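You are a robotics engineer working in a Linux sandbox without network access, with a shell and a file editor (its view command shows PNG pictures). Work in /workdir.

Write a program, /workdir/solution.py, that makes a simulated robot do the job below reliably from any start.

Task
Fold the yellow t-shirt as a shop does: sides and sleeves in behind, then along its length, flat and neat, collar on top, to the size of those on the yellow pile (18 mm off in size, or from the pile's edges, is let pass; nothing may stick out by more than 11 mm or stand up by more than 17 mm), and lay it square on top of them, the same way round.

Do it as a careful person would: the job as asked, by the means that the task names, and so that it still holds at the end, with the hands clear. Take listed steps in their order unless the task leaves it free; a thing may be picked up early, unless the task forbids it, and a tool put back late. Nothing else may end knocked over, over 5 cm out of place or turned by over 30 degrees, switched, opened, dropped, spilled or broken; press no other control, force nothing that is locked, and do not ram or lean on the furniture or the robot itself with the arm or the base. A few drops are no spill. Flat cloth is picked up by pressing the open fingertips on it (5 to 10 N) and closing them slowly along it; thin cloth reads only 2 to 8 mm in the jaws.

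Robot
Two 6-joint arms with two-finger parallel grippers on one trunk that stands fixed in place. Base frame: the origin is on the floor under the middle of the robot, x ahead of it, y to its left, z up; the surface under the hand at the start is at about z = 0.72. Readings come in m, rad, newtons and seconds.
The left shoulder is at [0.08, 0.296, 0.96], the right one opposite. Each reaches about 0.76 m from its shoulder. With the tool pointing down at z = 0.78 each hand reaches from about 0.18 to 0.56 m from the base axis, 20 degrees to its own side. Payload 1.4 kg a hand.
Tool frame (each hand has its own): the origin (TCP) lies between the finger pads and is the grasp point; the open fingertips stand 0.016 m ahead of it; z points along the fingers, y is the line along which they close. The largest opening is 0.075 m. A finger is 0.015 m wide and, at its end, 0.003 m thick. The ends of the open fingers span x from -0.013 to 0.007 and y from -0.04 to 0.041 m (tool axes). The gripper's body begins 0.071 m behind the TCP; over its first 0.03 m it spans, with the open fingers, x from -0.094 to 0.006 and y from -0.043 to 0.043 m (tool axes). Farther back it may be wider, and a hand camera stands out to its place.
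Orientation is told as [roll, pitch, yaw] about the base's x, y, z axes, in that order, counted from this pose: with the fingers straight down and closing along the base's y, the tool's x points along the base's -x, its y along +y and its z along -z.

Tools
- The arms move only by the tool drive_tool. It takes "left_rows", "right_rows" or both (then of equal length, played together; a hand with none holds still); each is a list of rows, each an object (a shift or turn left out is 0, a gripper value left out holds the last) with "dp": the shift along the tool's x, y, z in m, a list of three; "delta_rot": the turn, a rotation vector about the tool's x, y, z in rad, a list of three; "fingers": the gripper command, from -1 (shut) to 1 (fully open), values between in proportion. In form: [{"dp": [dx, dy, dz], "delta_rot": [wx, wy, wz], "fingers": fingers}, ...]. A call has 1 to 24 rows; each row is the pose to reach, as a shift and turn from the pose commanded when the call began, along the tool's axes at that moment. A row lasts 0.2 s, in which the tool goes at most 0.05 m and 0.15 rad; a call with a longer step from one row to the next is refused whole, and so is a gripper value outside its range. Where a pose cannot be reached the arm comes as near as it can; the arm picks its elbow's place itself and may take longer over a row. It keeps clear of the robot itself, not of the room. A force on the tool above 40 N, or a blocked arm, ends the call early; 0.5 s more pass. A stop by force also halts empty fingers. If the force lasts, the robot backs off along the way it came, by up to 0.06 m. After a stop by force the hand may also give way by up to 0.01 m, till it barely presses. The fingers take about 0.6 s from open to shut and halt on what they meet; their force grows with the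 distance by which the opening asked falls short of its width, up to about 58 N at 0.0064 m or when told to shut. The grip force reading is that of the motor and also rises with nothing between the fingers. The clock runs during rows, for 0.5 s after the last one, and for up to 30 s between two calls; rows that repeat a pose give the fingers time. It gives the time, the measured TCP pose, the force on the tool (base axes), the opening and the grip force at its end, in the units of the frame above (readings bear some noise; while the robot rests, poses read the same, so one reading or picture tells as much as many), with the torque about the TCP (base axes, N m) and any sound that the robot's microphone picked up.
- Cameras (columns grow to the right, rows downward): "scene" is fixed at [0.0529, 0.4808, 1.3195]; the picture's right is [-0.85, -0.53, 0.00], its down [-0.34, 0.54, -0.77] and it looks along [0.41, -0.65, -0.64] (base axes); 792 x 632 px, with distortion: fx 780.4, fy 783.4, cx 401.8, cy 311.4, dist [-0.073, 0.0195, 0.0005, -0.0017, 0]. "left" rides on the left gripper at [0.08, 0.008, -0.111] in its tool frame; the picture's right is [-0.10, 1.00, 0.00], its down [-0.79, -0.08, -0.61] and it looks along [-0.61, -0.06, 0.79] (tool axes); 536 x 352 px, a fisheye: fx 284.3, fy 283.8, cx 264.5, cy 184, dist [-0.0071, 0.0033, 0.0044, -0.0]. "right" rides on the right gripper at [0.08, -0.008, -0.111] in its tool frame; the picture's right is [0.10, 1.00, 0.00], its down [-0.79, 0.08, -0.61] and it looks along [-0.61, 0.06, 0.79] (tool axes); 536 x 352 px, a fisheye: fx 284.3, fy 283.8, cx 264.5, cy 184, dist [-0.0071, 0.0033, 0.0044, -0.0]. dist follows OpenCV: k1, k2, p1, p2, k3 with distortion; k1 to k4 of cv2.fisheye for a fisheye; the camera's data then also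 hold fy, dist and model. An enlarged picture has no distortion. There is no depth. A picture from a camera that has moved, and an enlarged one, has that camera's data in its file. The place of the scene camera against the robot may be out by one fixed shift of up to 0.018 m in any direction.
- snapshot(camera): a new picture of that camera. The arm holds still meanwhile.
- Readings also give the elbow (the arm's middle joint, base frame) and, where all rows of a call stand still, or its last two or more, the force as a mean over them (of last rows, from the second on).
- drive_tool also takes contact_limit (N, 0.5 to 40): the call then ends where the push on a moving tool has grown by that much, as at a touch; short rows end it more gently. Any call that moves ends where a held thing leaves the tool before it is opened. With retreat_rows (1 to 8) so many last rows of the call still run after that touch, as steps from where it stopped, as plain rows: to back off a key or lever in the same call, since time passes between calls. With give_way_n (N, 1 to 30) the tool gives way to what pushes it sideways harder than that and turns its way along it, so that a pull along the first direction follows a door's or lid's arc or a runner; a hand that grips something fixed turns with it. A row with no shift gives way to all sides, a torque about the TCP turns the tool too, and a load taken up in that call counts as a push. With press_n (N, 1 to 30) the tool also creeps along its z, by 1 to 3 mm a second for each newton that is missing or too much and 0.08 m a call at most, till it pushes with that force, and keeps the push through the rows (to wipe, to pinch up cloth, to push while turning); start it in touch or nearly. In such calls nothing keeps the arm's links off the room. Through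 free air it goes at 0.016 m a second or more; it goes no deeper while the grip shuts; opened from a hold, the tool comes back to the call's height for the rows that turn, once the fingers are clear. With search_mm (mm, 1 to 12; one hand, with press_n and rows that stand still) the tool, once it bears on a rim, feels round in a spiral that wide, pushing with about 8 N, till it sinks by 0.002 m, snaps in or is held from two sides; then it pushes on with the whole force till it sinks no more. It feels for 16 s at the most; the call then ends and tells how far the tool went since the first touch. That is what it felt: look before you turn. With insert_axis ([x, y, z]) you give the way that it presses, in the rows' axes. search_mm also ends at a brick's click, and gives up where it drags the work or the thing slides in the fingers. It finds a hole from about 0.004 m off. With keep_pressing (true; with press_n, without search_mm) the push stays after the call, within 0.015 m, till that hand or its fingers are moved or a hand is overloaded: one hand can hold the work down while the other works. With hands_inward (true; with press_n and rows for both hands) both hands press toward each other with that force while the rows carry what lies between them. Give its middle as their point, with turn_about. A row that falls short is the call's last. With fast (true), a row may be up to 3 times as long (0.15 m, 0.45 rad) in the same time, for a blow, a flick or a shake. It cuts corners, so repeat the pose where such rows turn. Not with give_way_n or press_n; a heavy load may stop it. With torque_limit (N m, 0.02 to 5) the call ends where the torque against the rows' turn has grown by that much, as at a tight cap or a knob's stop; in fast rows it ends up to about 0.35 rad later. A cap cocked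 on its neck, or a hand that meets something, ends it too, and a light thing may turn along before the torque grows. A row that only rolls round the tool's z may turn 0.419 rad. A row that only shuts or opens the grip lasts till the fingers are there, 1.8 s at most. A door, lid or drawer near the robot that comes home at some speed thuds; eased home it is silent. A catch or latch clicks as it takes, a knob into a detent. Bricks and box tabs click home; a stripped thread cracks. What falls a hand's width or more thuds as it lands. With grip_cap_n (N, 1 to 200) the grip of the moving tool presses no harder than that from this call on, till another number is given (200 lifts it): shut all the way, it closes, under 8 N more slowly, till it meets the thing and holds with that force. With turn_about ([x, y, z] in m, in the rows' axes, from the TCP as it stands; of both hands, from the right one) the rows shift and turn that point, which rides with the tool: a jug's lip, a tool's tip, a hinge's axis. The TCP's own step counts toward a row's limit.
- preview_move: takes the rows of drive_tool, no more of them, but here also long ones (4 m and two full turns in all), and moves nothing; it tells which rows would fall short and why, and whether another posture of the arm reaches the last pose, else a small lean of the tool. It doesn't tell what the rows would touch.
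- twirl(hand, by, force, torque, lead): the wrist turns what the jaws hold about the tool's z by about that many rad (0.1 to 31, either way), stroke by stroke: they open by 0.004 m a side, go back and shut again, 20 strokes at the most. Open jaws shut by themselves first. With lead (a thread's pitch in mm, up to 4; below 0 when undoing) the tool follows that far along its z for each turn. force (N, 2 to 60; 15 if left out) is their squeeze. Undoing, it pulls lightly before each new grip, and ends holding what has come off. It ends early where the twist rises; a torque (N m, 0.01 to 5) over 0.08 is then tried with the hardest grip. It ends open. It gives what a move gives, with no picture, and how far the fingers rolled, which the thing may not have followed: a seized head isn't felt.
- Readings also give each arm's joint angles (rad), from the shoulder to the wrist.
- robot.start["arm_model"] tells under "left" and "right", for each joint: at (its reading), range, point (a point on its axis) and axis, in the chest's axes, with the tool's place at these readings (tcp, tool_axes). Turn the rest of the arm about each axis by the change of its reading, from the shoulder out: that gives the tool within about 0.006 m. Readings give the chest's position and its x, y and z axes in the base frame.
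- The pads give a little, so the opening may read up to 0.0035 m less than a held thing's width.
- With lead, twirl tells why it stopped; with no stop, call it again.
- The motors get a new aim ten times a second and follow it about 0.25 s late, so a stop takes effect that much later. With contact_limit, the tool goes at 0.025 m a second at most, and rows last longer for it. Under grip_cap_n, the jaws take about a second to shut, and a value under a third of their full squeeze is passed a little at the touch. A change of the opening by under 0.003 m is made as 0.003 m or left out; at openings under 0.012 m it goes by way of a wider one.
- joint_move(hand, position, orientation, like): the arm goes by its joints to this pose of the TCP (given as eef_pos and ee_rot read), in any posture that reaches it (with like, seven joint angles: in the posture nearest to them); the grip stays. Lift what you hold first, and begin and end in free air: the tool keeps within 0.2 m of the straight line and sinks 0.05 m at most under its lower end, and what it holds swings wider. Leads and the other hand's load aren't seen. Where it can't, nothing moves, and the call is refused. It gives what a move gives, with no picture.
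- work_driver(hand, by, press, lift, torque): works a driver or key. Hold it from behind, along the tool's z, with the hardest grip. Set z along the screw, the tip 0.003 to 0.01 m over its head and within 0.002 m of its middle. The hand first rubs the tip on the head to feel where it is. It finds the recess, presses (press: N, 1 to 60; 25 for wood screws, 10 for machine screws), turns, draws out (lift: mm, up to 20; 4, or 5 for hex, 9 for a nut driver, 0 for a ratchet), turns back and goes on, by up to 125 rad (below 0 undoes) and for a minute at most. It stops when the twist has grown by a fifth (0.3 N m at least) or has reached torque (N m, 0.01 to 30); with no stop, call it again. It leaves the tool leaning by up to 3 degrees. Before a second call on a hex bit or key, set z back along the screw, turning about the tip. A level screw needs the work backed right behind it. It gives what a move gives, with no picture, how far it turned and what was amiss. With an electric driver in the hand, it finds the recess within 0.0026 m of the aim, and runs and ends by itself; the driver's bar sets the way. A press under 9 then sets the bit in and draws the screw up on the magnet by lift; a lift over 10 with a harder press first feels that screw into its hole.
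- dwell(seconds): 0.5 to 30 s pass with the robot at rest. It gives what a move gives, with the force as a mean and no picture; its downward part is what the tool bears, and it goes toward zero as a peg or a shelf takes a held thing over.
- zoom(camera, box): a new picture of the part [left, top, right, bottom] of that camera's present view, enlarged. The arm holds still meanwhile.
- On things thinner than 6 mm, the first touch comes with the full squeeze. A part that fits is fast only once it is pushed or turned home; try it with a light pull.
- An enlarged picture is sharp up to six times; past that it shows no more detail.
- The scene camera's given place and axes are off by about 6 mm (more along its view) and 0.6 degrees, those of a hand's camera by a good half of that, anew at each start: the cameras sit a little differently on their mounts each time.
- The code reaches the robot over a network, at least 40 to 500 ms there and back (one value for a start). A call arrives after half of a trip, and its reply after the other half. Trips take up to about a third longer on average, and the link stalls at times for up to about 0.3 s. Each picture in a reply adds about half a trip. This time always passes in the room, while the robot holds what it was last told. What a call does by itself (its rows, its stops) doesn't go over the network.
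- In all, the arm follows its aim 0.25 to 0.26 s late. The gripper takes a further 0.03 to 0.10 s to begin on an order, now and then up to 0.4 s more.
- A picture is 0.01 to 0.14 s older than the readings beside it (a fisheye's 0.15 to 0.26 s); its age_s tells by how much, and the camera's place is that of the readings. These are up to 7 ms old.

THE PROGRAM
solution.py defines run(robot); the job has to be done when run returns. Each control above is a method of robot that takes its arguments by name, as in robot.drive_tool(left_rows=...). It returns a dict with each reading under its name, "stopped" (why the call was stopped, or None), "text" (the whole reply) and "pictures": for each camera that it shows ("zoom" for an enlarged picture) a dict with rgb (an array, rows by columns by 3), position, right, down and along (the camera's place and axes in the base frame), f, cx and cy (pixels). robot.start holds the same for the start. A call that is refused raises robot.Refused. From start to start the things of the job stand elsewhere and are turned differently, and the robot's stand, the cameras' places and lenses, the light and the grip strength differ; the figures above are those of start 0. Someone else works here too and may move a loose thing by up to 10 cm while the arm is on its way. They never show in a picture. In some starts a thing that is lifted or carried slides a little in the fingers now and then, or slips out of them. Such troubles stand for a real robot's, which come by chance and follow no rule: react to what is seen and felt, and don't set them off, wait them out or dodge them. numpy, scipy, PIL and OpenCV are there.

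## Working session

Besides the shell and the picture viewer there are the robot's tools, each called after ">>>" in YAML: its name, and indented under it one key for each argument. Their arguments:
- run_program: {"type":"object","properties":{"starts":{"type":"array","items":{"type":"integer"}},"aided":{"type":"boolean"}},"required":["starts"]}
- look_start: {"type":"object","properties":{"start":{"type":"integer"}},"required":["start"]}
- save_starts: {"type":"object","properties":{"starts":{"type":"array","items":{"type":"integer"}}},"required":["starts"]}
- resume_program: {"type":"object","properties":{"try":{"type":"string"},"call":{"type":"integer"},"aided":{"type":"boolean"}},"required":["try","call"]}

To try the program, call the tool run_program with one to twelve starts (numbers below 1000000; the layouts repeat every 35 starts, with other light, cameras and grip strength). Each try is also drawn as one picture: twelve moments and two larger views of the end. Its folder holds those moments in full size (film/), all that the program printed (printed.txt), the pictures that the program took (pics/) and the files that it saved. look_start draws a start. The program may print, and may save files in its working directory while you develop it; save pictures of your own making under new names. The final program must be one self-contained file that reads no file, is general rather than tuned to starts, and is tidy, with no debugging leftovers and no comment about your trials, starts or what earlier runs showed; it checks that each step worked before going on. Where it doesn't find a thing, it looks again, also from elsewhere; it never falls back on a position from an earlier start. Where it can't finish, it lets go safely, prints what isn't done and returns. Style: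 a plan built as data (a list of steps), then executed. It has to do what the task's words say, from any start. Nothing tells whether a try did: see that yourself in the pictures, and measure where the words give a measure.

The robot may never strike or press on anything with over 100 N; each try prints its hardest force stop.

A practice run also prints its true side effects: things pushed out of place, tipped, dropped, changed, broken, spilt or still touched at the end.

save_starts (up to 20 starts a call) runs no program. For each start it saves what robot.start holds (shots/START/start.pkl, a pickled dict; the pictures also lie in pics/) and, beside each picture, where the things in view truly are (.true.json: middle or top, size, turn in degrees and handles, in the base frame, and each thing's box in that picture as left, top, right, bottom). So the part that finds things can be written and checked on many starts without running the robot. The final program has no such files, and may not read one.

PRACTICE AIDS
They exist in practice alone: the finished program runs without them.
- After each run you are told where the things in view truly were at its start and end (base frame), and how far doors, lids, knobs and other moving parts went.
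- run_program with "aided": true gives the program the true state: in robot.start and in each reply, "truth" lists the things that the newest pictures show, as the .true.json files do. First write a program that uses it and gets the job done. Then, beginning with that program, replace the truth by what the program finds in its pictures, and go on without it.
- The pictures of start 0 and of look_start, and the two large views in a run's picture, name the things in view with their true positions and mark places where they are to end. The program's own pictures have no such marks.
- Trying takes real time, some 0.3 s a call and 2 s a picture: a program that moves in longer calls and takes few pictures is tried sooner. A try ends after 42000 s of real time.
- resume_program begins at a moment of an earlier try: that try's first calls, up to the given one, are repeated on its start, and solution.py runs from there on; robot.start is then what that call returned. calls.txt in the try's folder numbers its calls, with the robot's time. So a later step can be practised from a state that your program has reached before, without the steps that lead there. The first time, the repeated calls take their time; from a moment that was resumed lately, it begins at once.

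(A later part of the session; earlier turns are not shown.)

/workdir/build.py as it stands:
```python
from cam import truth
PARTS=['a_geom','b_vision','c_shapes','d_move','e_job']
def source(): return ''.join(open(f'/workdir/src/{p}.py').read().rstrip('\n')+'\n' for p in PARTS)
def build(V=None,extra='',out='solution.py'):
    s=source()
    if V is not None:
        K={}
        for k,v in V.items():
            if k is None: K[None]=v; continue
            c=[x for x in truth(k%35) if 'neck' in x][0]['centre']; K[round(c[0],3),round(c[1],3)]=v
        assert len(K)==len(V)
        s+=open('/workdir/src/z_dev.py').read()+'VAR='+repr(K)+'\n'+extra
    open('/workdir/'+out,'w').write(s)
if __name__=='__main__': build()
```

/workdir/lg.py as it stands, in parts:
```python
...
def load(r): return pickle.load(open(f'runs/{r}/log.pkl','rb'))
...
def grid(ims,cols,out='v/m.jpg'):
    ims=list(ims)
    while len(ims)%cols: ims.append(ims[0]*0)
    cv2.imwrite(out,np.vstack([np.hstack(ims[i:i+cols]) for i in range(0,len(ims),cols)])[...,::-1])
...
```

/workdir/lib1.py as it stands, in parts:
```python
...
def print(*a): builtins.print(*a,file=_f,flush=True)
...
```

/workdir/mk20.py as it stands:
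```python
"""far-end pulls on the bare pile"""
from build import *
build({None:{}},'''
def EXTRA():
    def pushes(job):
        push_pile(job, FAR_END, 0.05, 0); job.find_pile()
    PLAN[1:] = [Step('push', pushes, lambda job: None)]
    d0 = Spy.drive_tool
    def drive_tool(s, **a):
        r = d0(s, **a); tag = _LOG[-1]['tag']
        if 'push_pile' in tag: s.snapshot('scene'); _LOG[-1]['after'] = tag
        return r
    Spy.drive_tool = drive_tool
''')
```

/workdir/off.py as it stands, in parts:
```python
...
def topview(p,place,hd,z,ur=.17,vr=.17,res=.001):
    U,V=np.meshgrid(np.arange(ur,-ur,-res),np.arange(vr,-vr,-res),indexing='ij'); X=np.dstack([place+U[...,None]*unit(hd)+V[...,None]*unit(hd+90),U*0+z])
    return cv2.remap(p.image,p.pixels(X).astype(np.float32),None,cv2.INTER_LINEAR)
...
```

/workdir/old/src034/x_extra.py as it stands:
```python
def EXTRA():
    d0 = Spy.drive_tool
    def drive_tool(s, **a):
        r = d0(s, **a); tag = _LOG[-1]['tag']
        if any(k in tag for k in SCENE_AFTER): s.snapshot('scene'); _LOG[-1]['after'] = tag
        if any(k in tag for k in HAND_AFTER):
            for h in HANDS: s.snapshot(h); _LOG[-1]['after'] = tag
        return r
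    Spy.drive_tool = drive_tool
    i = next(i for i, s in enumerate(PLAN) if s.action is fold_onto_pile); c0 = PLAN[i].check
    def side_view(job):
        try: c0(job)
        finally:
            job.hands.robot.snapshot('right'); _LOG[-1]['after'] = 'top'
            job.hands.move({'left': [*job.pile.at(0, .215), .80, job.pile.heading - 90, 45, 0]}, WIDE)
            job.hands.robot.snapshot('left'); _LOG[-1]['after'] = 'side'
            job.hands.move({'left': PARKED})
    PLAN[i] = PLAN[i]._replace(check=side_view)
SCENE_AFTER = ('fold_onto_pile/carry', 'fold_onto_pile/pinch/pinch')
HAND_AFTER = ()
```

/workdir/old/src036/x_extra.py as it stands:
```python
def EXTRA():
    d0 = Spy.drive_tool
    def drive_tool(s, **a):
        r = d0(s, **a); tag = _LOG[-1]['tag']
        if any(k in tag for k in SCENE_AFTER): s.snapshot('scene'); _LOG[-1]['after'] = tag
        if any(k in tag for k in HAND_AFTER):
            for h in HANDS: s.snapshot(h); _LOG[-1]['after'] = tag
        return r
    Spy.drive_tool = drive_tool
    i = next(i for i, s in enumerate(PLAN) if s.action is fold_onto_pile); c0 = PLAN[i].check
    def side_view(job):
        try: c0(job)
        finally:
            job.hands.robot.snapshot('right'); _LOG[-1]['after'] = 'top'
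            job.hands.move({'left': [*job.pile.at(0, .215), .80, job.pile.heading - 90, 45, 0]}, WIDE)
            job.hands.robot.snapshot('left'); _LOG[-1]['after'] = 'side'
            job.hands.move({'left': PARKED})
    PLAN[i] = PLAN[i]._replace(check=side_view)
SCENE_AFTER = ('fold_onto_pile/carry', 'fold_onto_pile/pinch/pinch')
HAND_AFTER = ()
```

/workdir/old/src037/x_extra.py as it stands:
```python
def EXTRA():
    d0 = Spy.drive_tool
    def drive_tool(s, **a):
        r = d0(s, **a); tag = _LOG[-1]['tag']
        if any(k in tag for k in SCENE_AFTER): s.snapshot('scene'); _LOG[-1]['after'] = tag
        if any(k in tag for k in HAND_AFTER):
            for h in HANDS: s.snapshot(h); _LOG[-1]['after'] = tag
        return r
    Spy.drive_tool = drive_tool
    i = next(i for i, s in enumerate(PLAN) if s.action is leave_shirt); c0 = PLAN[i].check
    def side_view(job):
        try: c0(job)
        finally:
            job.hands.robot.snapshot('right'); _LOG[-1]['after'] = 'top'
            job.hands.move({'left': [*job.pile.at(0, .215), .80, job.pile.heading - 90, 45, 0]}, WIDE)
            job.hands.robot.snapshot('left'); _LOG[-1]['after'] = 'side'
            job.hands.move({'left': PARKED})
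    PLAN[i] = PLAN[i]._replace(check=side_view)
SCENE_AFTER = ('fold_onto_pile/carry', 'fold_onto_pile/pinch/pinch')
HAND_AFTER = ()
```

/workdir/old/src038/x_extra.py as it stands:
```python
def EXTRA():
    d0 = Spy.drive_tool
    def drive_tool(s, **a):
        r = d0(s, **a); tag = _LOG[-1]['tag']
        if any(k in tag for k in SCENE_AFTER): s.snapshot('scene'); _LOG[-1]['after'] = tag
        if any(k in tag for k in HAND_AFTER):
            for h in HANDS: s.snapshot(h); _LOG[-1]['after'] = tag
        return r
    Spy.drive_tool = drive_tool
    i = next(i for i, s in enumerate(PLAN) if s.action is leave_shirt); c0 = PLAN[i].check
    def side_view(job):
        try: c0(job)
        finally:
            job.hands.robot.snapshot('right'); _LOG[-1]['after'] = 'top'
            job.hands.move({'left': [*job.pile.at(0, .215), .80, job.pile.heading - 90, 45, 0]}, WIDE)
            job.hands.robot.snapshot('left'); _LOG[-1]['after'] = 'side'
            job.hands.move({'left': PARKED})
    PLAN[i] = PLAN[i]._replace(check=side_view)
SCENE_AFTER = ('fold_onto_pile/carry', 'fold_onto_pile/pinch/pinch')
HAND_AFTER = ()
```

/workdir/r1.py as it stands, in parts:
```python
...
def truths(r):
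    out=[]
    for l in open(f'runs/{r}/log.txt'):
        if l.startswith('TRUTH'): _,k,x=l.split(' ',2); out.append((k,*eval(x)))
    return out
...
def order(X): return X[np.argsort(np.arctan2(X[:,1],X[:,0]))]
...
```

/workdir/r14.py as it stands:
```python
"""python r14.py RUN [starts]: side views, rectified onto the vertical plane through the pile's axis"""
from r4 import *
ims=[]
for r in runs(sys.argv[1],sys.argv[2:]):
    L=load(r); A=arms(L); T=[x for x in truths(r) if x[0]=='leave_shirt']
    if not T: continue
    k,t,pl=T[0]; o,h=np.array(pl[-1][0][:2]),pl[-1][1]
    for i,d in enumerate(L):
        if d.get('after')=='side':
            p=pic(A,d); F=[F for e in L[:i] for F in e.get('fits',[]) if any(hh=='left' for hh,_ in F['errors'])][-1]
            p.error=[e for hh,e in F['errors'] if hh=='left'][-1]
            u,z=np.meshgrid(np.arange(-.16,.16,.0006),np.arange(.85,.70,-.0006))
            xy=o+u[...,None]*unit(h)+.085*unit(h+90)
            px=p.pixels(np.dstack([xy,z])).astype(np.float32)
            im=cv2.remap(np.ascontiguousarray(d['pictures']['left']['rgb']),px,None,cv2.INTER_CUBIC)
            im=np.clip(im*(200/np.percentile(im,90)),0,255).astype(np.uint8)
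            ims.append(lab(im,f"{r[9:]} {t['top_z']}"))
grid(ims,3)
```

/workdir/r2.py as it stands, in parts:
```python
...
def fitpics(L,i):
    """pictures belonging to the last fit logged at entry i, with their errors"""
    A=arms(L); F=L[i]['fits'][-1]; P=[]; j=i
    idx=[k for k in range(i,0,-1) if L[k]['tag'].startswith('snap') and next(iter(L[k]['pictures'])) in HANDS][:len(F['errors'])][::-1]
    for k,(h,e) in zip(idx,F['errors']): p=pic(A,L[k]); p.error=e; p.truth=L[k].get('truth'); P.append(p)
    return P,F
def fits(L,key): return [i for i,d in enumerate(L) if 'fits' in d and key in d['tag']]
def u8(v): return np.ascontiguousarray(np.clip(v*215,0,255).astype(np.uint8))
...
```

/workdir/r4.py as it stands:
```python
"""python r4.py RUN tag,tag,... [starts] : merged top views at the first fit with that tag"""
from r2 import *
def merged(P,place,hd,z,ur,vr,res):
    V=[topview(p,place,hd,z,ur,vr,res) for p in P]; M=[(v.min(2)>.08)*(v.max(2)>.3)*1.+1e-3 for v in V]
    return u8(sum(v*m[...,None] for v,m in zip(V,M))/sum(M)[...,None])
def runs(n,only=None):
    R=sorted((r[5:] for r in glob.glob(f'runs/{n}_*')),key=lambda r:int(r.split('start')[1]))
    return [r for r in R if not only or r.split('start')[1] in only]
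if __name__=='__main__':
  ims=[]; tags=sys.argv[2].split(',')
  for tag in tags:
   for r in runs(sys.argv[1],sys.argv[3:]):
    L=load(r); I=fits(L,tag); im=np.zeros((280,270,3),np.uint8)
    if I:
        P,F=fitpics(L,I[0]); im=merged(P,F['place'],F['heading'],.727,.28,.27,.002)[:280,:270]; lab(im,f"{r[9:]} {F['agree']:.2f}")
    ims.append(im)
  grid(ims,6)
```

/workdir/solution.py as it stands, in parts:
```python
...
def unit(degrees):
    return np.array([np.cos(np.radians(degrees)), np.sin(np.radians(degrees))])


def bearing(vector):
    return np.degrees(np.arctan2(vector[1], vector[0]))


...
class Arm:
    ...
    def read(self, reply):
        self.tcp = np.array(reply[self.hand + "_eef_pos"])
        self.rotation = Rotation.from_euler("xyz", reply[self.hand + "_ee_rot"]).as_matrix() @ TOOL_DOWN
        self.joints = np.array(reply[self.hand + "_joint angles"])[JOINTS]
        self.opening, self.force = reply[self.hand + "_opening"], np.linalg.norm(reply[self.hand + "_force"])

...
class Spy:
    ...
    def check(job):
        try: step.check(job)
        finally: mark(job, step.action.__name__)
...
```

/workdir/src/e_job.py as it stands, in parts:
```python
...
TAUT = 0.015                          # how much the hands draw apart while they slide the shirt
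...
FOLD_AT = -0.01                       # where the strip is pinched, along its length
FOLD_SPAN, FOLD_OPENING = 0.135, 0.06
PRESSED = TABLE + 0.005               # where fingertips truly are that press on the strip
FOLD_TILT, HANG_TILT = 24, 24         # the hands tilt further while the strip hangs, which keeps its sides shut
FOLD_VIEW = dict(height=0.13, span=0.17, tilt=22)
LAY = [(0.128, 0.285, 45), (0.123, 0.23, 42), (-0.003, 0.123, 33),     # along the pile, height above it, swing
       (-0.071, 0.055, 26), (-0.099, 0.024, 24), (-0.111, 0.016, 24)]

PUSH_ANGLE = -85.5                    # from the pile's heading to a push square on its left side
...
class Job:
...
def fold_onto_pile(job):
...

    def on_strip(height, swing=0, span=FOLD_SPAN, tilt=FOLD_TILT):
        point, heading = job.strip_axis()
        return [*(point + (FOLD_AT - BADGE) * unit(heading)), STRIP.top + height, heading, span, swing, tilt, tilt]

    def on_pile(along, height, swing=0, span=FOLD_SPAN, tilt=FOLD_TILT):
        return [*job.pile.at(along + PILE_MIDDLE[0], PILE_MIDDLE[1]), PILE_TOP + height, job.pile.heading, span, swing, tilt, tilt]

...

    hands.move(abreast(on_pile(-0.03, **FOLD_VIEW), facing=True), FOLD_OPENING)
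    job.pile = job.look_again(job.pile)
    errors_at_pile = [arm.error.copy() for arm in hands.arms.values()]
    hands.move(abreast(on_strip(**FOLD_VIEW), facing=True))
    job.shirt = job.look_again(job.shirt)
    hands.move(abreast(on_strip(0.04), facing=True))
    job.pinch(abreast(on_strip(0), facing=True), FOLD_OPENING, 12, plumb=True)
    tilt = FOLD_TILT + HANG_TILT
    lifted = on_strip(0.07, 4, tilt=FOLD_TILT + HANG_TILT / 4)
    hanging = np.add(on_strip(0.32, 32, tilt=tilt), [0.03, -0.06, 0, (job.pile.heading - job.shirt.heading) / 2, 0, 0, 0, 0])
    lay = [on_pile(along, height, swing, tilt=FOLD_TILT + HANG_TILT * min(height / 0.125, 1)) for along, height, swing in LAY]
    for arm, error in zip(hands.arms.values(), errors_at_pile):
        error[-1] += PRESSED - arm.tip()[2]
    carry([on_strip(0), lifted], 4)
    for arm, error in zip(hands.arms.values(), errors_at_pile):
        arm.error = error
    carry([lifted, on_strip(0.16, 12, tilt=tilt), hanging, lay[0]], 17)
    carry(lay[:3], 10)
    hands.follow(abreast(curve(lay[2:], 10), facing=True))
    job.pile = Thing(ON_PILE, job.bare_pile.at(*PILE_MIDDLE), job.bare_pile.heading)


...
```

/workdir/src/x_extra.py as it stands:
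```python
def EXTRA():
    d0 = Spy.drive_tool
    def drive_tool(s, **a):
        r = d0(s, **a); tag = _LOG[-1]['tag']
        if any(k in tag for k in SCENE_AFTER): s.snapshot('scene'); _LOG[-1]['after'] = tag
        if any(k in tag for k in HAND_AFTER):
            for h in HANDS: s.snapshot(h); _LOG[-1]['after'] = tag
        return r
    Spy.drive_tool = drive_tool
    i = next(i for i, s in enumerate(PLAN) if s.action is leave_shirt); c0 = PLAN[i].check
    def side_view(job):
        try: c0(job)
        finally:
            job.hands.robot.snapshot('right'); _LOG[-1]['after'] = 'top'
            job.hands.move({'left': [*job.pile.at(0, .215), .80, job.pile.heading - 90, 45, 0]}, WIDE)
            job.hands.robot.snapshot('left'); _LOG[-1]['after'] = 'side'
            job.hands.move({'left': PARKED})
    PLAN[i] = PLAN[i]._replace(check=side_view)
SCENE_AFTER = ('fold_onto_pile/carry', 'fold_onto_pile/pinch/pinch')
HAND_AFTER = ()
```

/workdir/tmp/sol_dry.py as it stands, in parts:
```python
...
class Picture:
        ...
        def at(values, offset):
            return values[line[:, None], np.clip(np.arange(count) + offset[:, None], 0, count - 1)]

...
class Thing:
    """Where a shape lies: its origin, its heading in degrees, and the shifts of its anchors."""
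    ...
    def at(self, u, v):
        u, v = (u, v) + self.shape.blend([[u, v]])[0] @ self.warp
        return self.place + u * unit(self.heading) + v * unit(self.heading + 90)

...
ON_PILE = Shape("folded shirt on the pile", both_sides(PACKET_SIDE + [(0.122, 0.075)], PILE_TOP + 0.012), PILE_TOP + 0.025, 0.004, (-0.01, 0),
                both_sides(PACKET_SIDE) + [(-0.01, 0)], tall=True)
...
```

View /workdir/v/m.jpg

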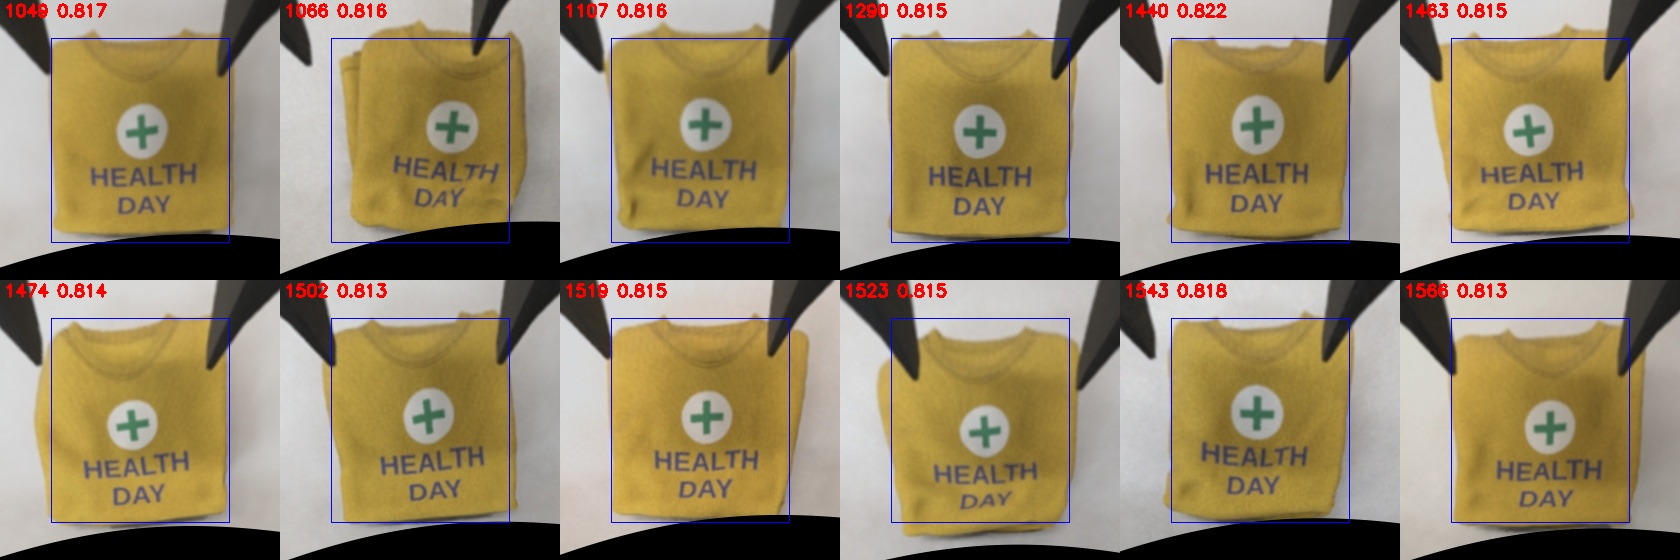

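```bash
cd /workdir; for s in 1523 1066 1474; do echo == $s; grep -A2 -E "turn_strip/turn/slide/(press|follow)" runs/039_start$s/log.txt | grep -v "^--" | cut -c1-130; grep -E "FIT.*STRIP" runs/039_start$s/log.txt | cut -c1-170; done; echo; grep -A2 -E "fold_sides/(pinch|carry)" runs/039_start1066/log.txt | grep -v "^--" | cut -c1-130;  grep -E "FIT.*SHIRT" runs/039_start1066/log.txt | cut -c1-170; python r13.py 038 | tail -3; python - <<'E'
import pickle,glob,numpy as np
for s in range(0,35,2):
    S=pickle.load(open(f'/workdir/shots/{s}/start.pkl','rb')); p=S['pictures']['scene']; d=np.array([.39,-.21,.81])-p['position']
    print(s,np.round(p['position'],2),'elev',round(np.degrees(np.arcsin(-d[2]/np.linalg.norm(d)))),'az',round(np.degrees(np.arctan2(d[1],d[0]))),round(p['f']),p['rgb'].shape[:2],end=' | ')
E
```

```text
== 1523
41 turn_strip/turn/slide/press/move/follow 5 t=65.9 real=1874 
      l [0.4046 0.1391 0.7327] off [-0.5 -0.2 -0.3] F [0.3, -1.1, 1.8] 0.075
      r [ 0.4693 -0.1027  0.7353] off [-1.4 -0.9  2.3] F [3.4, 2.8, -0.3] 0.075
42 turn_strip/turn/slide/press 7 t=67.8 real=1982 
      l [0.404  0.1377 0.7254] off [-1.2 -1.7 -7.6] F [-2.2, 1.3, 7.8] 0.075
      r [ 0.47   -0.1024  0.7232] off [-0.7 -0.6 -9.8] F [-5.6, -2.8, 7.1] 0.075
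43 turn_strip/turn/slide/follow 21 t=72.7 real=2218 
      l [0.5576 0.1774 0.7276] off [ 0.4 -0.8  2.2] F [-3.5, -0.9, 6.3] 0.075
      r [0.3135 0.1041 0.7283] off [-0.8 -3.6  5.2] F [2.8, 0.2, 5.1] 0.075
  FIT 38 STRIP [0.4569 0.0217] 85.8 [ 1  9 -4  1  4 -8  3  8 -2 -5 -1 -7 -2  3] 150 0.97 cpu 0.02
  FIT 47 STRIP [0.456  0.0977] -1.1 [ 6  8 -3 -1  1  3  2  5 -2 -8  4 -3 -8 -5] 161 0.89 cpu 0.02
  FIT 66 STRIP [0.448  0.1112] -1.0 [ 8  7 -6  3 -7  1  2  3 -6 -8 10 -1 -2 -4] 169 0.98 cpu 0.01
== 1066
41 turn_strip/turn/slide/press/move/follow 5 t=63.0 real=1750 
      l [0.4163 0.2368 0.7332] off [-1.1 -0.1  0.2] F [-0.4, -0.2, 1.8] 0.0749
      r [ 0.4792 -0.0011  0.7329] off [ 1.2  1.  -0.1] F [-5.1, -4.0, 0.5] 0.0745
42 turn_strip/turn/slide/press 7 t=65.0 real=1867 
      l [0.4166 0.2364 0.7269] off [-0.8 -0.5 -6.1] F [-1.4, 1.0, 5.7] 0.0747
      r [ 0.4793 -0.0009  0.7246] off [ 1.3  1.2 -8.4] F [-2.6, -1.5, 6.3] 0.0745
43 turn_strip/turn/slide/follow 22 t=70.1 real=2180 
      l [0.5493 0.1736 0.7343] off [-9.6  3.5  7.4] F [-4.2, 1.3, 7.6] 0.0749
      r [0.3222 0.1161 0.7296] off [4.  4.8 5. ] F [5.6, 0.4, 8.6] 0.0745
  FIT 38 STRIP [0.4627 0.1192] 87.3 [-3 11 -2 -6 -2 -4  2 10 -1 -1  5 -3  2 -8] 125 0.87 cpu 0.02
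  FIT 47 STRIP [0.437 0.127] -1.6 [ 7  3  0 -1  1 -5  0  4 -1  5 -4 -8 -4  1] 160 0.91 cpu 0.02
  FIT 66 STRIP [0.4259 0.1244] -2.1 [ 9  4  1  0 -3 -3 -6  3  2  3 -2 -9 -1  1] 179 0.97 cpu 0.01
== 1474
41 turn_strip/turn/slide/press/move/follow 5 t=61.6 real=1616 
      l [0.4105 0.1416 0.7336] off [ 1.8 -0.9  0.6] F [0.1, -0.7, 1.1] 0.0749
      r [ 0.4615 -0.1018  0.7329] off [-2.6 -1.8 -0.1] F [0.2, 0.7, 0.9] 0.0745
42 turn_strip/turn/slide/press 7 t=63.5 real=1747 
      l [0.4101 0.1409 0.7248] off [ 1.4 -1.7 -8.2] F [0.2, 1.0, 7.1] 0.0749
      r [ 0.4615 -0.1021  0.7226] off [ -2.6  -2.1 -10.4] F [-1.4, -0.3, 5.8] 0.0745
43 turn_strip/turn/slide/follow 21 t=68.4 real=2032 
      l [0.5604 0.1767 0.7236] off [-0.4 -1.9 -1.2] F [3.5, -0.7, 6.8] 0.0749
      r [0.3135 0.1051 0.7257] off [-1.  -1.9  3.1] F [-1.3, -3.7, 5.6] 0.0745
  FIT 38 STRIP [0.4558 0.0218] 83.5 [ 1 11 -2  5 -2  0 -1  1 -3 -8  7 -8  0 -1] 132 1.0 cpu 0.02
  FIT 47 STRIP [0.4579 0.1075] -2.7 [ 3  9  0  3  1  4  0  0 -1 -8 -1 -7 -2  0] 157 1.0 cpu 0.02
  FIT 66 STRIP [0.4465 0.1095] -2.9 [  5  11  -3   5  -3   8   0  -6  -2 -11   0  -8   1   1] 203 1.0 cpu 0.02

28 fold_sides/pinch/pinch/press/move/follow 4 t=35.4 real=619 
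      l [0.5588 0.3492 0.7268] off [-0.2  0.1  0.8] F [-2.2, 0.0, 0.5] 0.035
      r [0.2748 0.0471 0.7253] off [-0.   1.1 -0.7] F [-2.8, -2.7, 2.9] 0.035
29 fold_sides/pinch/pinch/press 4 t=36.8 real=727 
      l [0.5592 0.3488 0.7243] off [ 0.2 -0.3 -1.7] F [3.3, 1.4, 8.9] 0.035
      r [0.2746 0.0468 0.7244] off [-0.3  0.9 -1.6] F [-1.5, -0.4, 8.7] 0.035
30 fold_sides/pinch/pinch 2 t=38.6 real=871 
      l [0.5607 0.3477 0.7245] off [ 1.8 -1.4 -1.5] F [6.0, 1.1, 9.8] 0.0032
      r [0.2741 0.0459 0.7244] off [-0.7 -0.  -1.6] F [-1.3, -1.6, 6.6] 0.0029
31 fold_sides/carry/follow 4 t=40.2 real=982 
      l [0.5669 0.3517 0.7894] off [ -2.7   1.  -10.6] F [-7.5, -1.5, -0.2] 0.0032
      r [0.2892 0.0277 0.7927] off [ 1.1 -0.7 -7.3] F [-0.7, -1.1, -0.4] 0.0029
32 fold_sides/carry/follow 15 t=43.9 real=1199 
      l [0.4131 0.3349 1.1426] off [-3.1 -0.6  2.6] F [1.7, 0.5, 1.2] 0.003
      r [ 0.392  -0.086   1.1587] off [-1.8  5.9  0.7] F [2.3, 5.1, 3.9] 0.0029
33 fold_sides/carry/follow 12 t=47.0 real=1363 
      l [0.61   0.3275 0.932 ] off [4.1 1.9 2. ] F [-5.0, -1.2, -0.6] 0.003
      r [ 0.584  -0.1044  0.9509] off [ 0.4 -2.5  2.9] F [-3.6, -2.2, -0.6] 0.0029
34 fold_sides/carry/follow 12 t=50.0 real=1577 
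      l [0.3877 0.3344 0.7355] off [-0.5 -2.1  1.5] F [0.2, 0.4, 2.0] 0.003
      r [ 0.3525 -0.0948  0.7358] off [ 4.6 -3.8  1.8] F [0.7, -0.2, 2.1] 0.0029
  FIT 12 SHIRT [0.4454 0.11  ] 4.0 [ 0  0 -2  0  1  0  4 -2 -3  1  0  2  1  0] 144 1.0 cpu 0.03
  FIT 20 SHIRT [0.4961 0.1318] 48.6 [  4   1  -4   3  -3   3  -5  -7 -13   4  23   0  -1  -4] 173 0.99 cpu 0.03
  FIT 24 SHIRT [0.5017 0.1341] 48.4 [  4   2   0   5  -5   2  -7  -7 -13   2  26  -2  -4  -3] 109 0.99 cpu 0.03
  FIT 27 SHIRT [0.4987 0.1295] 48.4 [  5   3   2   4  -6   2  -7  -7 -15   0  27  -2  -6  -1] 80 0.98 cpu 0.02
     93 /move/follow tip in pile [-44. 141.   9.] aim yaw 6 F [-3.6, -4.1, 1.5] h 5.0
     94 _pile/follow tip in pile [-25. -47.  14.] aim yaw 6 F [0.0, 6.2, 5.7] h 5.0
    fit ON_PILE [-43.  -5.] 1.5 true [ 485. -335.] 7.0 stack [[5.0, -4.0], [-8.0, -7.0]]
0 [0.05 0.48 1.32] elev 34 az -64 780 (632, 792) | 2 [0.17 0.45 1.33] elev 37 az -72 780 (632, 792) | 4 [0.3  0.57 1.25] elev 29 az -83 780 (632, 792) | 6 [0.22 0.49 1.35] elev 37 az -77 780 (632, 792) | 8 [ 0.18 -0.5   1.21] elev 48 az 54 780 (632, 792) | 10 [ 0.22 -0.66  1.23] elev 41 az 69 780 (632, 792) | 12 [0.36 0.35 1.4 ] elev 46 az -87 780 (632, 792) | 14 [ 0.4  -0.5   1.22] elev 54 az 92 780 (632, 792) | 16 [0.5  0.57 1.29] elev 31 az -98 780 (632, 792) | 18 [0.39 0.44 1.36] elev 40 az -90 780 (632, 792) | 20 [0.72 0.07 1.41] elev 54 az -139 786 (632, 792) | 22 [ 0.52 -0.5   1.22] elev 52 az 114 780 (632, 792) | 24 [ 0.35 -0.39  1.34] elev 71 az 79 780 (632, 792) | 26 [ 0.71 -0.14  1.38] elev 60 az -168 780 (632, 792) | 28 [ 0.55 -0.5   1.24] elev 53 az 119 780 (632, 792) | 30 [0.74 0.05 1.39] elev 53 az -143 780 (632, 792) | 32 [ 0.57 -0.34  1.38] elev 69 az 144 780 (632, 792) | 34 [0.1  0.54 1.29] elev 31 az -69 780 (632, 792) |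 
```

```bash
cd /workdir; cat > r42.py <<'E'
from r4 import *
ims=[]
for r in runs('039',sys.argv[1:]):
    L=load(r)
    for tag in ('side_is_in_reach','sides_are_in','strip_is_ahead'):
        I=fits(L,tag); P,F=fitpics(L,I[-1])
        for p in P[:1] if tag!='side_is_in_reach' else [None]:
            if p is None: im=merged(P,F['place'],F['heading'],.724,.3,.3,.0012)[:500,:500]
            else: im=u8(topview(p,F['place'],F['heading'],.727,.3,.3,.0012))[:500,:500]
            g=im.astype(float); g=np.clip((g-110)*1.8+130,0,255).astype(np.uint8)
            ims.append(lab(np.ascontiguousarray(g),f"{r[9:]} {tag}"))
grid(ims,3)
E
python r42.py 1066 1523
```

```text
(no output)
```

View /workdir/v/m.jpg

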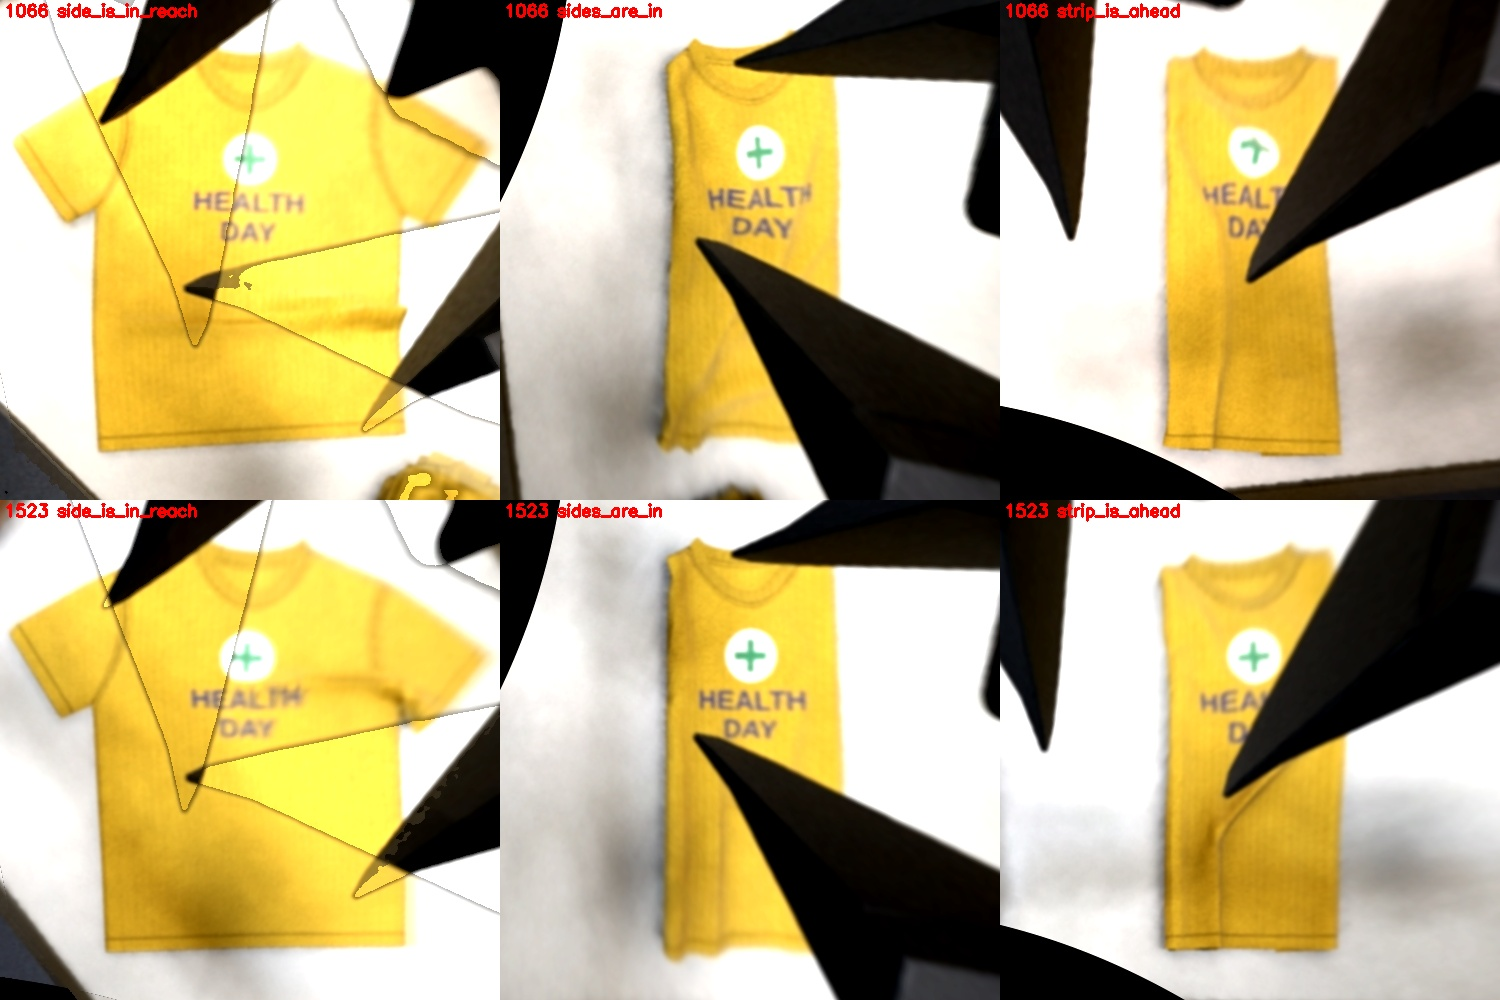

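```bash
cd /workdir; cat > r43.py <<'E'
"""lengths before and after the turns"""
from r4 import *
rows=[]
for n in sys.argv[1:]:
  for r in runs(n):
    K={}
    for k,t,pl in truths(r):
        if t: K[k]=t
    if 'turn_strip' not in K: continue
    row=[]
    for k in('survey','turn_shirt','fold_sides','turn_strip'):
        t=K[k]; nk=np.array(t['neck'][:2]); oc=np.array(t['own_corners'])[:,:2]; hm=(oc[0]+oc[1])/2
        row+=[np.linalg.norm(nk-hm)*1e3,(t['top_z']-.72)*1e3]
    L=load(r); D=[d for d in L if d['tag'].startswith('turn_strip/turn/slide') and 'args' in d]
    ds=[np.linalg.norm((d['left_tip']-d['right_tip'])[:2])*1e3 for d in D]
    row+=[ds[2],ds[3]-ds[2]]
    rows.append(row); print(r[:3],r[9:].rjust(5),*[f'{x:6.0f}' for x in row])
print('         ',*[f'{x:6.1f}' for x in np.mean(rows,0)]); print('         ',*[f'{x:6.1f}' for x in np.std(rows,0)])
E
python r43.py 038 039; grep -n "TAUT" old/src03*/e_job.py mk1*.py mk20.py | head
```

```text
038  1049    483      8    478      7    480     21    478     21    252      4
038  1066    484      8    458     26    478     23    475     21    249     -8
038  1107    483      8    464     23    477     24    475     24    248     -1
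038  1290    484      8    477      8    480     25    478     21    255      3
038  1440    484      8    480      7    478     23    475     24    252      4
038  1463    484      8    471      7    478     25    476     21    250      4
038  1474    484      8    479      7    476     21    474     20    248      8
038  1502    484      8    479      7    477     24    472     21    253      1
038  1519    484      8    470      7    478     26    477     27    251      1
038  1523    484      8    464     24    480     28    467     28    253     -1
038  1543    484      8    475     10    477     25    474     24    249      9
038  1566    484      8    471      7    479     22    478     20    249      1
039  1049    483      8    479      7    480     21    480     18    248      6
039  1066    484      8    458     25    476     23    472     25    245    -11
039  1107    483      8    466     21    478     26    477     23    250      1
039  1290    484      8    478      8    479     20    477     21    253      3
039  1440    484      8    480      7    478     20    475     22    253      3
039  1463    484      8    472      7    479     22    477     19    251      1
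039  1474    484      8    481      7    477     23    475     18    248      9
039  1502    484      8    479      7    480     20    478     20    247      1
039  1519    484      8    470      8    478     22    475     21    249      2
039  1523    484      8    464     21    480     21    467     25    249      6
039  1543    484      8    473     18    477     27    474     25    249      8
039  1566    484      8    475      7    480     24    477     19    251      1
           483.7    8.0  472.5   11.8  478.3   23.2  475.0   22.0  250.1    2.3
             0.3    0.0    6.8    7.1    1.2    2.2    3.1    2.7    2.2    4.6
old/src034/e_job.py:19:TAUT = 0.015                          # how much the hands draw apart while they slide the shirt
old/src034/e_job.py:94:                point = stage.at(u * (1 + TAUT * k), v * (1 + TAUT * k))
old/src036/e_job.py:19:TAUT = 0.015                          # how much the hands draw apart while they slide the shirt
old/src036/e_job.py:94:                point = stage.at(u * (1 + TAUT * k), v * (1 + TAUT * k))
old/src037/e_job.py:19:TAUT = 0.015                          # how much the hands draw apart while they slide the shirt
old/src037/e_job.py:96:                point = stage.at(u * (1 + TAUT * k), v * (1 + TAUT * k))
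old/src038/e_job.py:19:TAUT = 0.015                          # how much the hands draw apart while they slide the shirt
old/src038/e_job.py:95:                point = stage.at(u * (1 + TAUT * k), v * (1 + TAUT * k))
```

```bash
cd /workdir; python - <<'E'
from r4 import *
for n in ('038','039'):
  for r in runs(n):
    T=truths(r); k,t,pl=[x for x in T if x[0]=='leave_shirt'][0]
    if r.endswith('1049'): print(t)
    o,h=np.array(pl[-1][0][:2]),pl[-1][1]
    L=load(r); I=fits(L,'shirt_is_on_pile'); P,F=fitpics(L,I[0])
    th=Thing(ON_PILE,F['place'],F['heading'],F['warp'])
    e=loc([[*th.at(u,0),0] for u in(-.122,.122)],o,h)[:,0]*1e3
    print(r,t.get('size'),np.round(e),np.round(loc([t['neck'],t['centre']],o,h)[:,0]*1e3),np.round(order(loc(t['corners'],o,h))[:,0]*1e3),round(h))
print([x for x in L[0]['truth'] if x['name'].startswith('folded')][0])
E
```

```text
{'name': 'yellow t-shirt', 'centre': [0.363, -0.21, 0.795], 'corners': [[0.472, -0.327, 0.796], [0.494, -0.115, 0.786], [0.272, -0.092, 0.805], [0.242, -0.302, 0.801]], 'top_z': 0.816, 'own_corners': [[0.463, -0.196, 0.793], [0.455, -0.255, 0.784], [0.411, -0.241, 0.79], [0.4, -0.244, 0.809]], 'lies_open': 0.3, 'neck': [0.49, -0.226, 0.783]}
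038_start1049 None [-105.  137.] [117. -11.] [-120.  112.  108. -115.] -7
038_start1066 None [-94. 142.] [119. -10.] [-130.  101.  111. -118.] -2
038_start1107 None [-110.  130.] [118. -10.] [-116.  114.  103. -125.] -5
038_start1290 None [-112.  128.] [119.  -4.] [-105.  115.  108. -121.] -6
038_start1440 None [-123.  119.] [117.  -7.] [-105.  112.  104. -116.] -3
038_start1463 None [-118.  123.] [115. -13.] [-124.  106.  101. -122.] -5
038_start1474 None [-126.  118.] [113.  -9.] [-107.  114.   99. -125.] -4
038_start1502 None [-109.  128.] [121.  -4.] [-111.  122.  106. -115.] -3
038_start1519 None [-117.  123.] [110.  -7.] [-123.   91.  117. -112.] -4
038_start1523 None [-125.  112.] [124.  -4.] [-106.  105.  116. -118.] -1
038_start1543 None [-113.  123.] [110. -10.] [-115.  113.  105. -118.] 6
038_start1566 None [-135.  111.] [117.  -5.] [-110.  111.  109. -109.] 6
{'name': 'yellow t-shirt', 'centre': [0.367, -0.205, 0.795], 'corners': [[0.474, -0.318, 0.797], [0.493, -0.105, 0.786], [0.275, -0.085, 0.804], [0.249, -0.297, 0.801]], 'top_z': 0.817, 'own_corners': [[0.465, -0.197, 0.798], [0.461, -0.282, 0.784], [0.427, -0.247, 0.791], [0.416, -0.235, 0.804]], 'lies_open': 0.3, 'neck': [0.492, -0.216, 0.783]}
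039_start1049 None [-111.  132.] [117.  -8.] [-112.  113.  103. -116.] -8
039_start1066 None [-103.  138.] [115. -11.] [-135.  117.  119. -105.] -1
039_start1107 None [-104.  135.] [122.  -7.] [-122.  113.  109. -116.] -5
039_start1290 None [-112.  129.] [119.  -8.] [-116.  108.  109. -115.] -3
039_start1440 None [-112.  128.] [123.   2.] [-104.  119.  118.  -98.] -3
039_start1463 None [-104.  130.] [117.  -6.] [-108.  112.   98. -114.] -5
039_start1474 None [-119.  117.] [114.  -9.] [-109.  119.   85. -120.] -3
039_start1502 None [-117.  124.] [119.  -7.] [-109.  123.   93. -123.] -5
039_start1519 None [-117.  122.] [116.  -7.] [-122.  100.   96. -116.] -5
039_start1523 None [-129.  105.] [121.  -2.] [-106.  117.   82. -128.] -1
039_start1543 None [-113.  131.] [126.   1.] [-103.  119.  120. -108.] 5
039_start1566 None [-130.  109.] [120.  -2.] [-112.  112.  110. -111.] 6
{'name': 'folded yellow t-shirt', 'centre': [0.482, -0.344, 0.772], 'size': [0.215, 0.244, 0.021], 'yaw': -86.0, 'tilt': 0, 'foot_top_z': [0.761, 0.782]}
```

```bash
cd /workdir; python r14.py 039 >/dev/null
```

```text
(no output)
```

View /workdir/v/m.jpg

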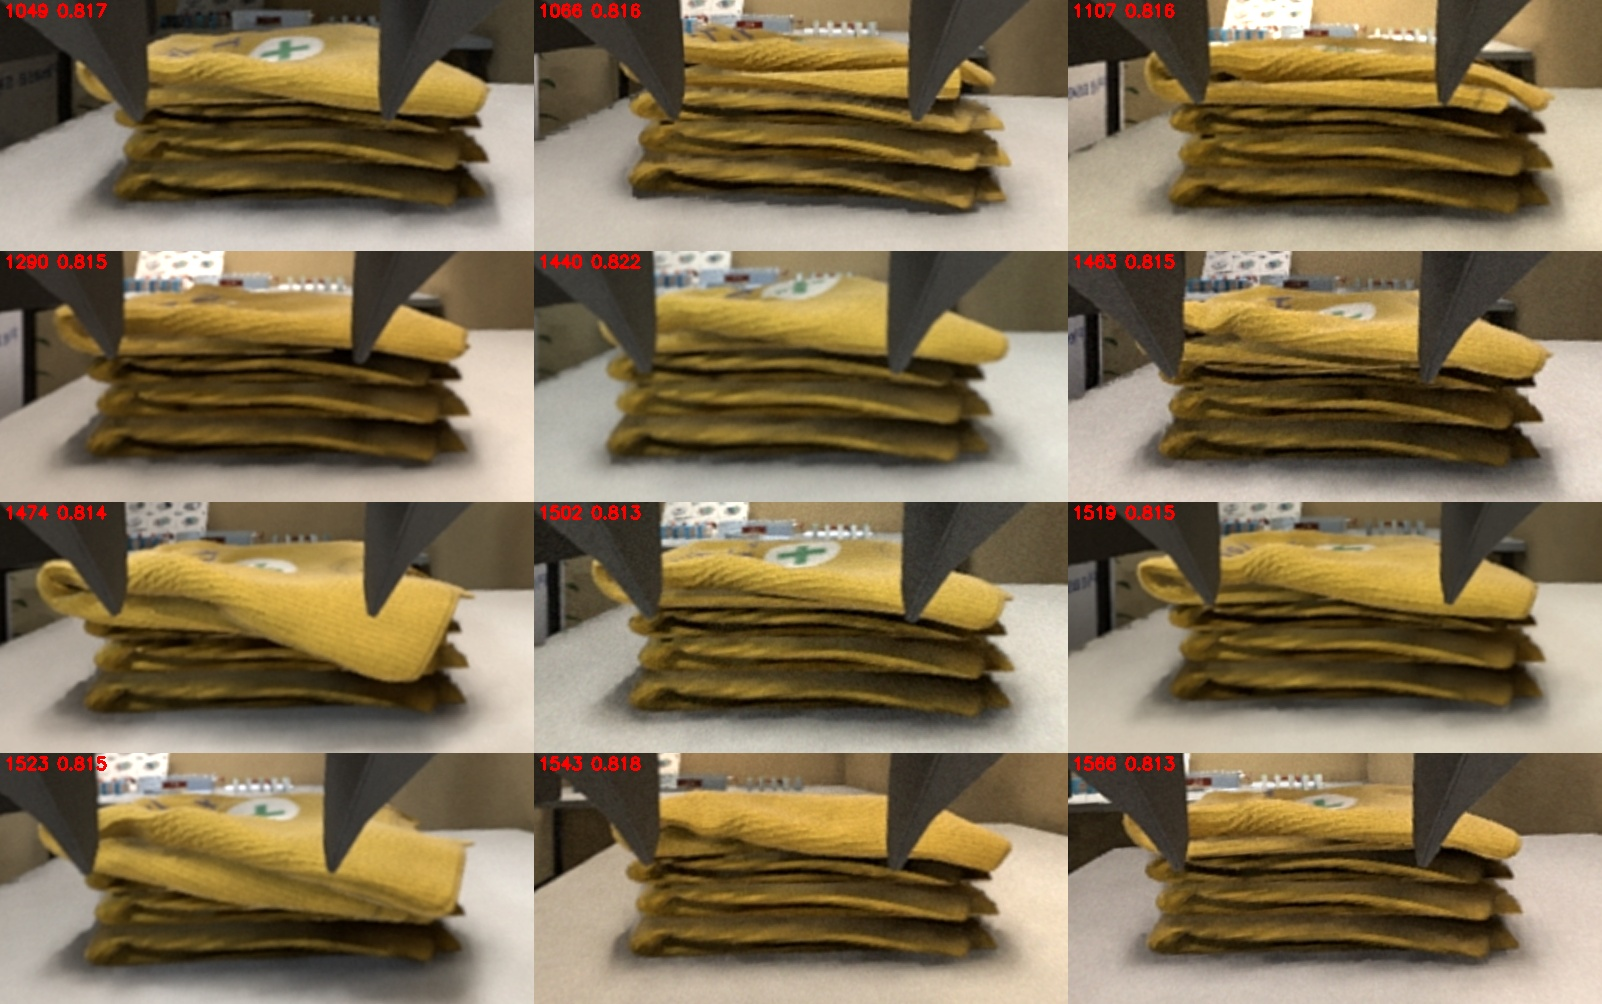

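```bash
cd /workdir; cp -r src old/src039; python - <<'E'
p='src/e_job.py'; s=open(p).read()
def rep(a,b):
    global s
    assert s.count(a)==1,a
    s=s.replace(a,b)
rep("TAUT = 0.015                          # how much the hands draw apart while they slide the shirt",
    "TAUT = 0.006                          # how far each hand draws outward while they slide the shirt")
rep("point = stage.at(u * (1 + TAUT * k), v * (1 + TAUT * k))","point = stage.at(u, v) + TAUT * k * unit(stage.heading + bearing((u, v)))")
rep("""LAY = [(0.128, 0.285, 45), (0.123, 0.23, 42), (-0.003, 0.123, 33),     # along the pile, height above it, swing
       (-0.071, 0.055, 26), (-0.099, 0.024, 24), (-0.111, 0.016, 24)]
""","""LAY = [(0.128, 0.285, 45, 48), (0.123, 0.23, 42, 48), (-0.003, 0.123, 33, 28),     # along the pile, height above it,
       (-0.071, 0.055, 26, 24), (-0.099, 0.024, 24, 24), (-0.111, 0.016, 24, 24)]  # swing, tilt
""")
rep("FOLD_SPAN, FOLD_OPENING = 0.135, 0.06","FOLD_SPAN, LAY_SPAN, FOLD_OPENING = 0.135, 0.141, 0.06")
rep("FOLD_TILT, HANG_TILT = 24, 24 ","FOLD_TILT, HANG_TILT = 24, 48 ")
rep("""    tilt = FOLD_TILT + HANG_TILT
    lifted = on_strip(0.07, 4, tilt=FOLD_TILT + HANG_TILT / 4)
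    hanging = np.add(on_strip(0.32, 32, tilt=tilt),""","""    lifted = on_strip(0.07, 4, tilt=FOLD_TILT + 6)
    hanging = np.add(on_strip(0.32, 32, tilt=HANG_TILT),""")
rep("lay = [on_pile(along, height, swing, tilt=FOLD_TILT + HANG_TILT * min(height / 0.125, 1)) for along, height, swing in LAY]",
    "lay = [on_pile(*waypoint) for waypoint in LAY]")
rep("on_strip(0.16, 12, tilt=tilt)","on_strip(0.16, 12, tilt=HANG_TILT)")
rep("def on_strip(height, swing=0, span=FOLD_SPAN, tilt=FOLD_TILT):","def on_strip(height, swing=0, tilt=FOLD_TILT, span=FOLD_SPAN):")
rep("def on_pile(along, height, swing=0, span=FOLD_SPAN, tilt=FOLD_TILT):","def on_pile(along, height, swing=0, tilt=FOLD_TILT, span=LAY_SPAN):")
open(p,'w').write(s)
E
cat mk16.py; timeout 400 python -c "import d3; d3.check({5:{},26:{}})" | cut -c1-160 | tail; python mk16.py; grep -n "SCENE_AFTER =" solution.py
```

```text
from build import *
build({None:{}},open('src/x_extra.py').read())
5 5 clock 158 cpu 3.3 []
26 26 clock 157 cpu 3.3 []
     ORI right turn_shirt/turn/slide/move/follow/<genexpr>/_aims 10 [ 0.5  -0.04  0.8  13.    0.    0.  ]
     ORI right side_is_in_reach/find_shirt/find/move/follow/<genexpr>/_aims 9 [ 0.5  -0.04  0.8  13.16  0.    0.  ]
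1015:SCENE_AFTER = ('fold_onto_pile/carry', 'fold_onto_pile/pinch/pinch')
```

```bash
cd /workdir; cat > mk22.py <<'E'
from build import *
build({None:dict(SCENE_AFTER=('fold_onto_pile/pinch/pinch/press/move',),HAND_AFTER=('fold_onto_pile/follow',))},open('src/x_extra.py').read())
E
python mk22.py
```

```text
(no output)
```

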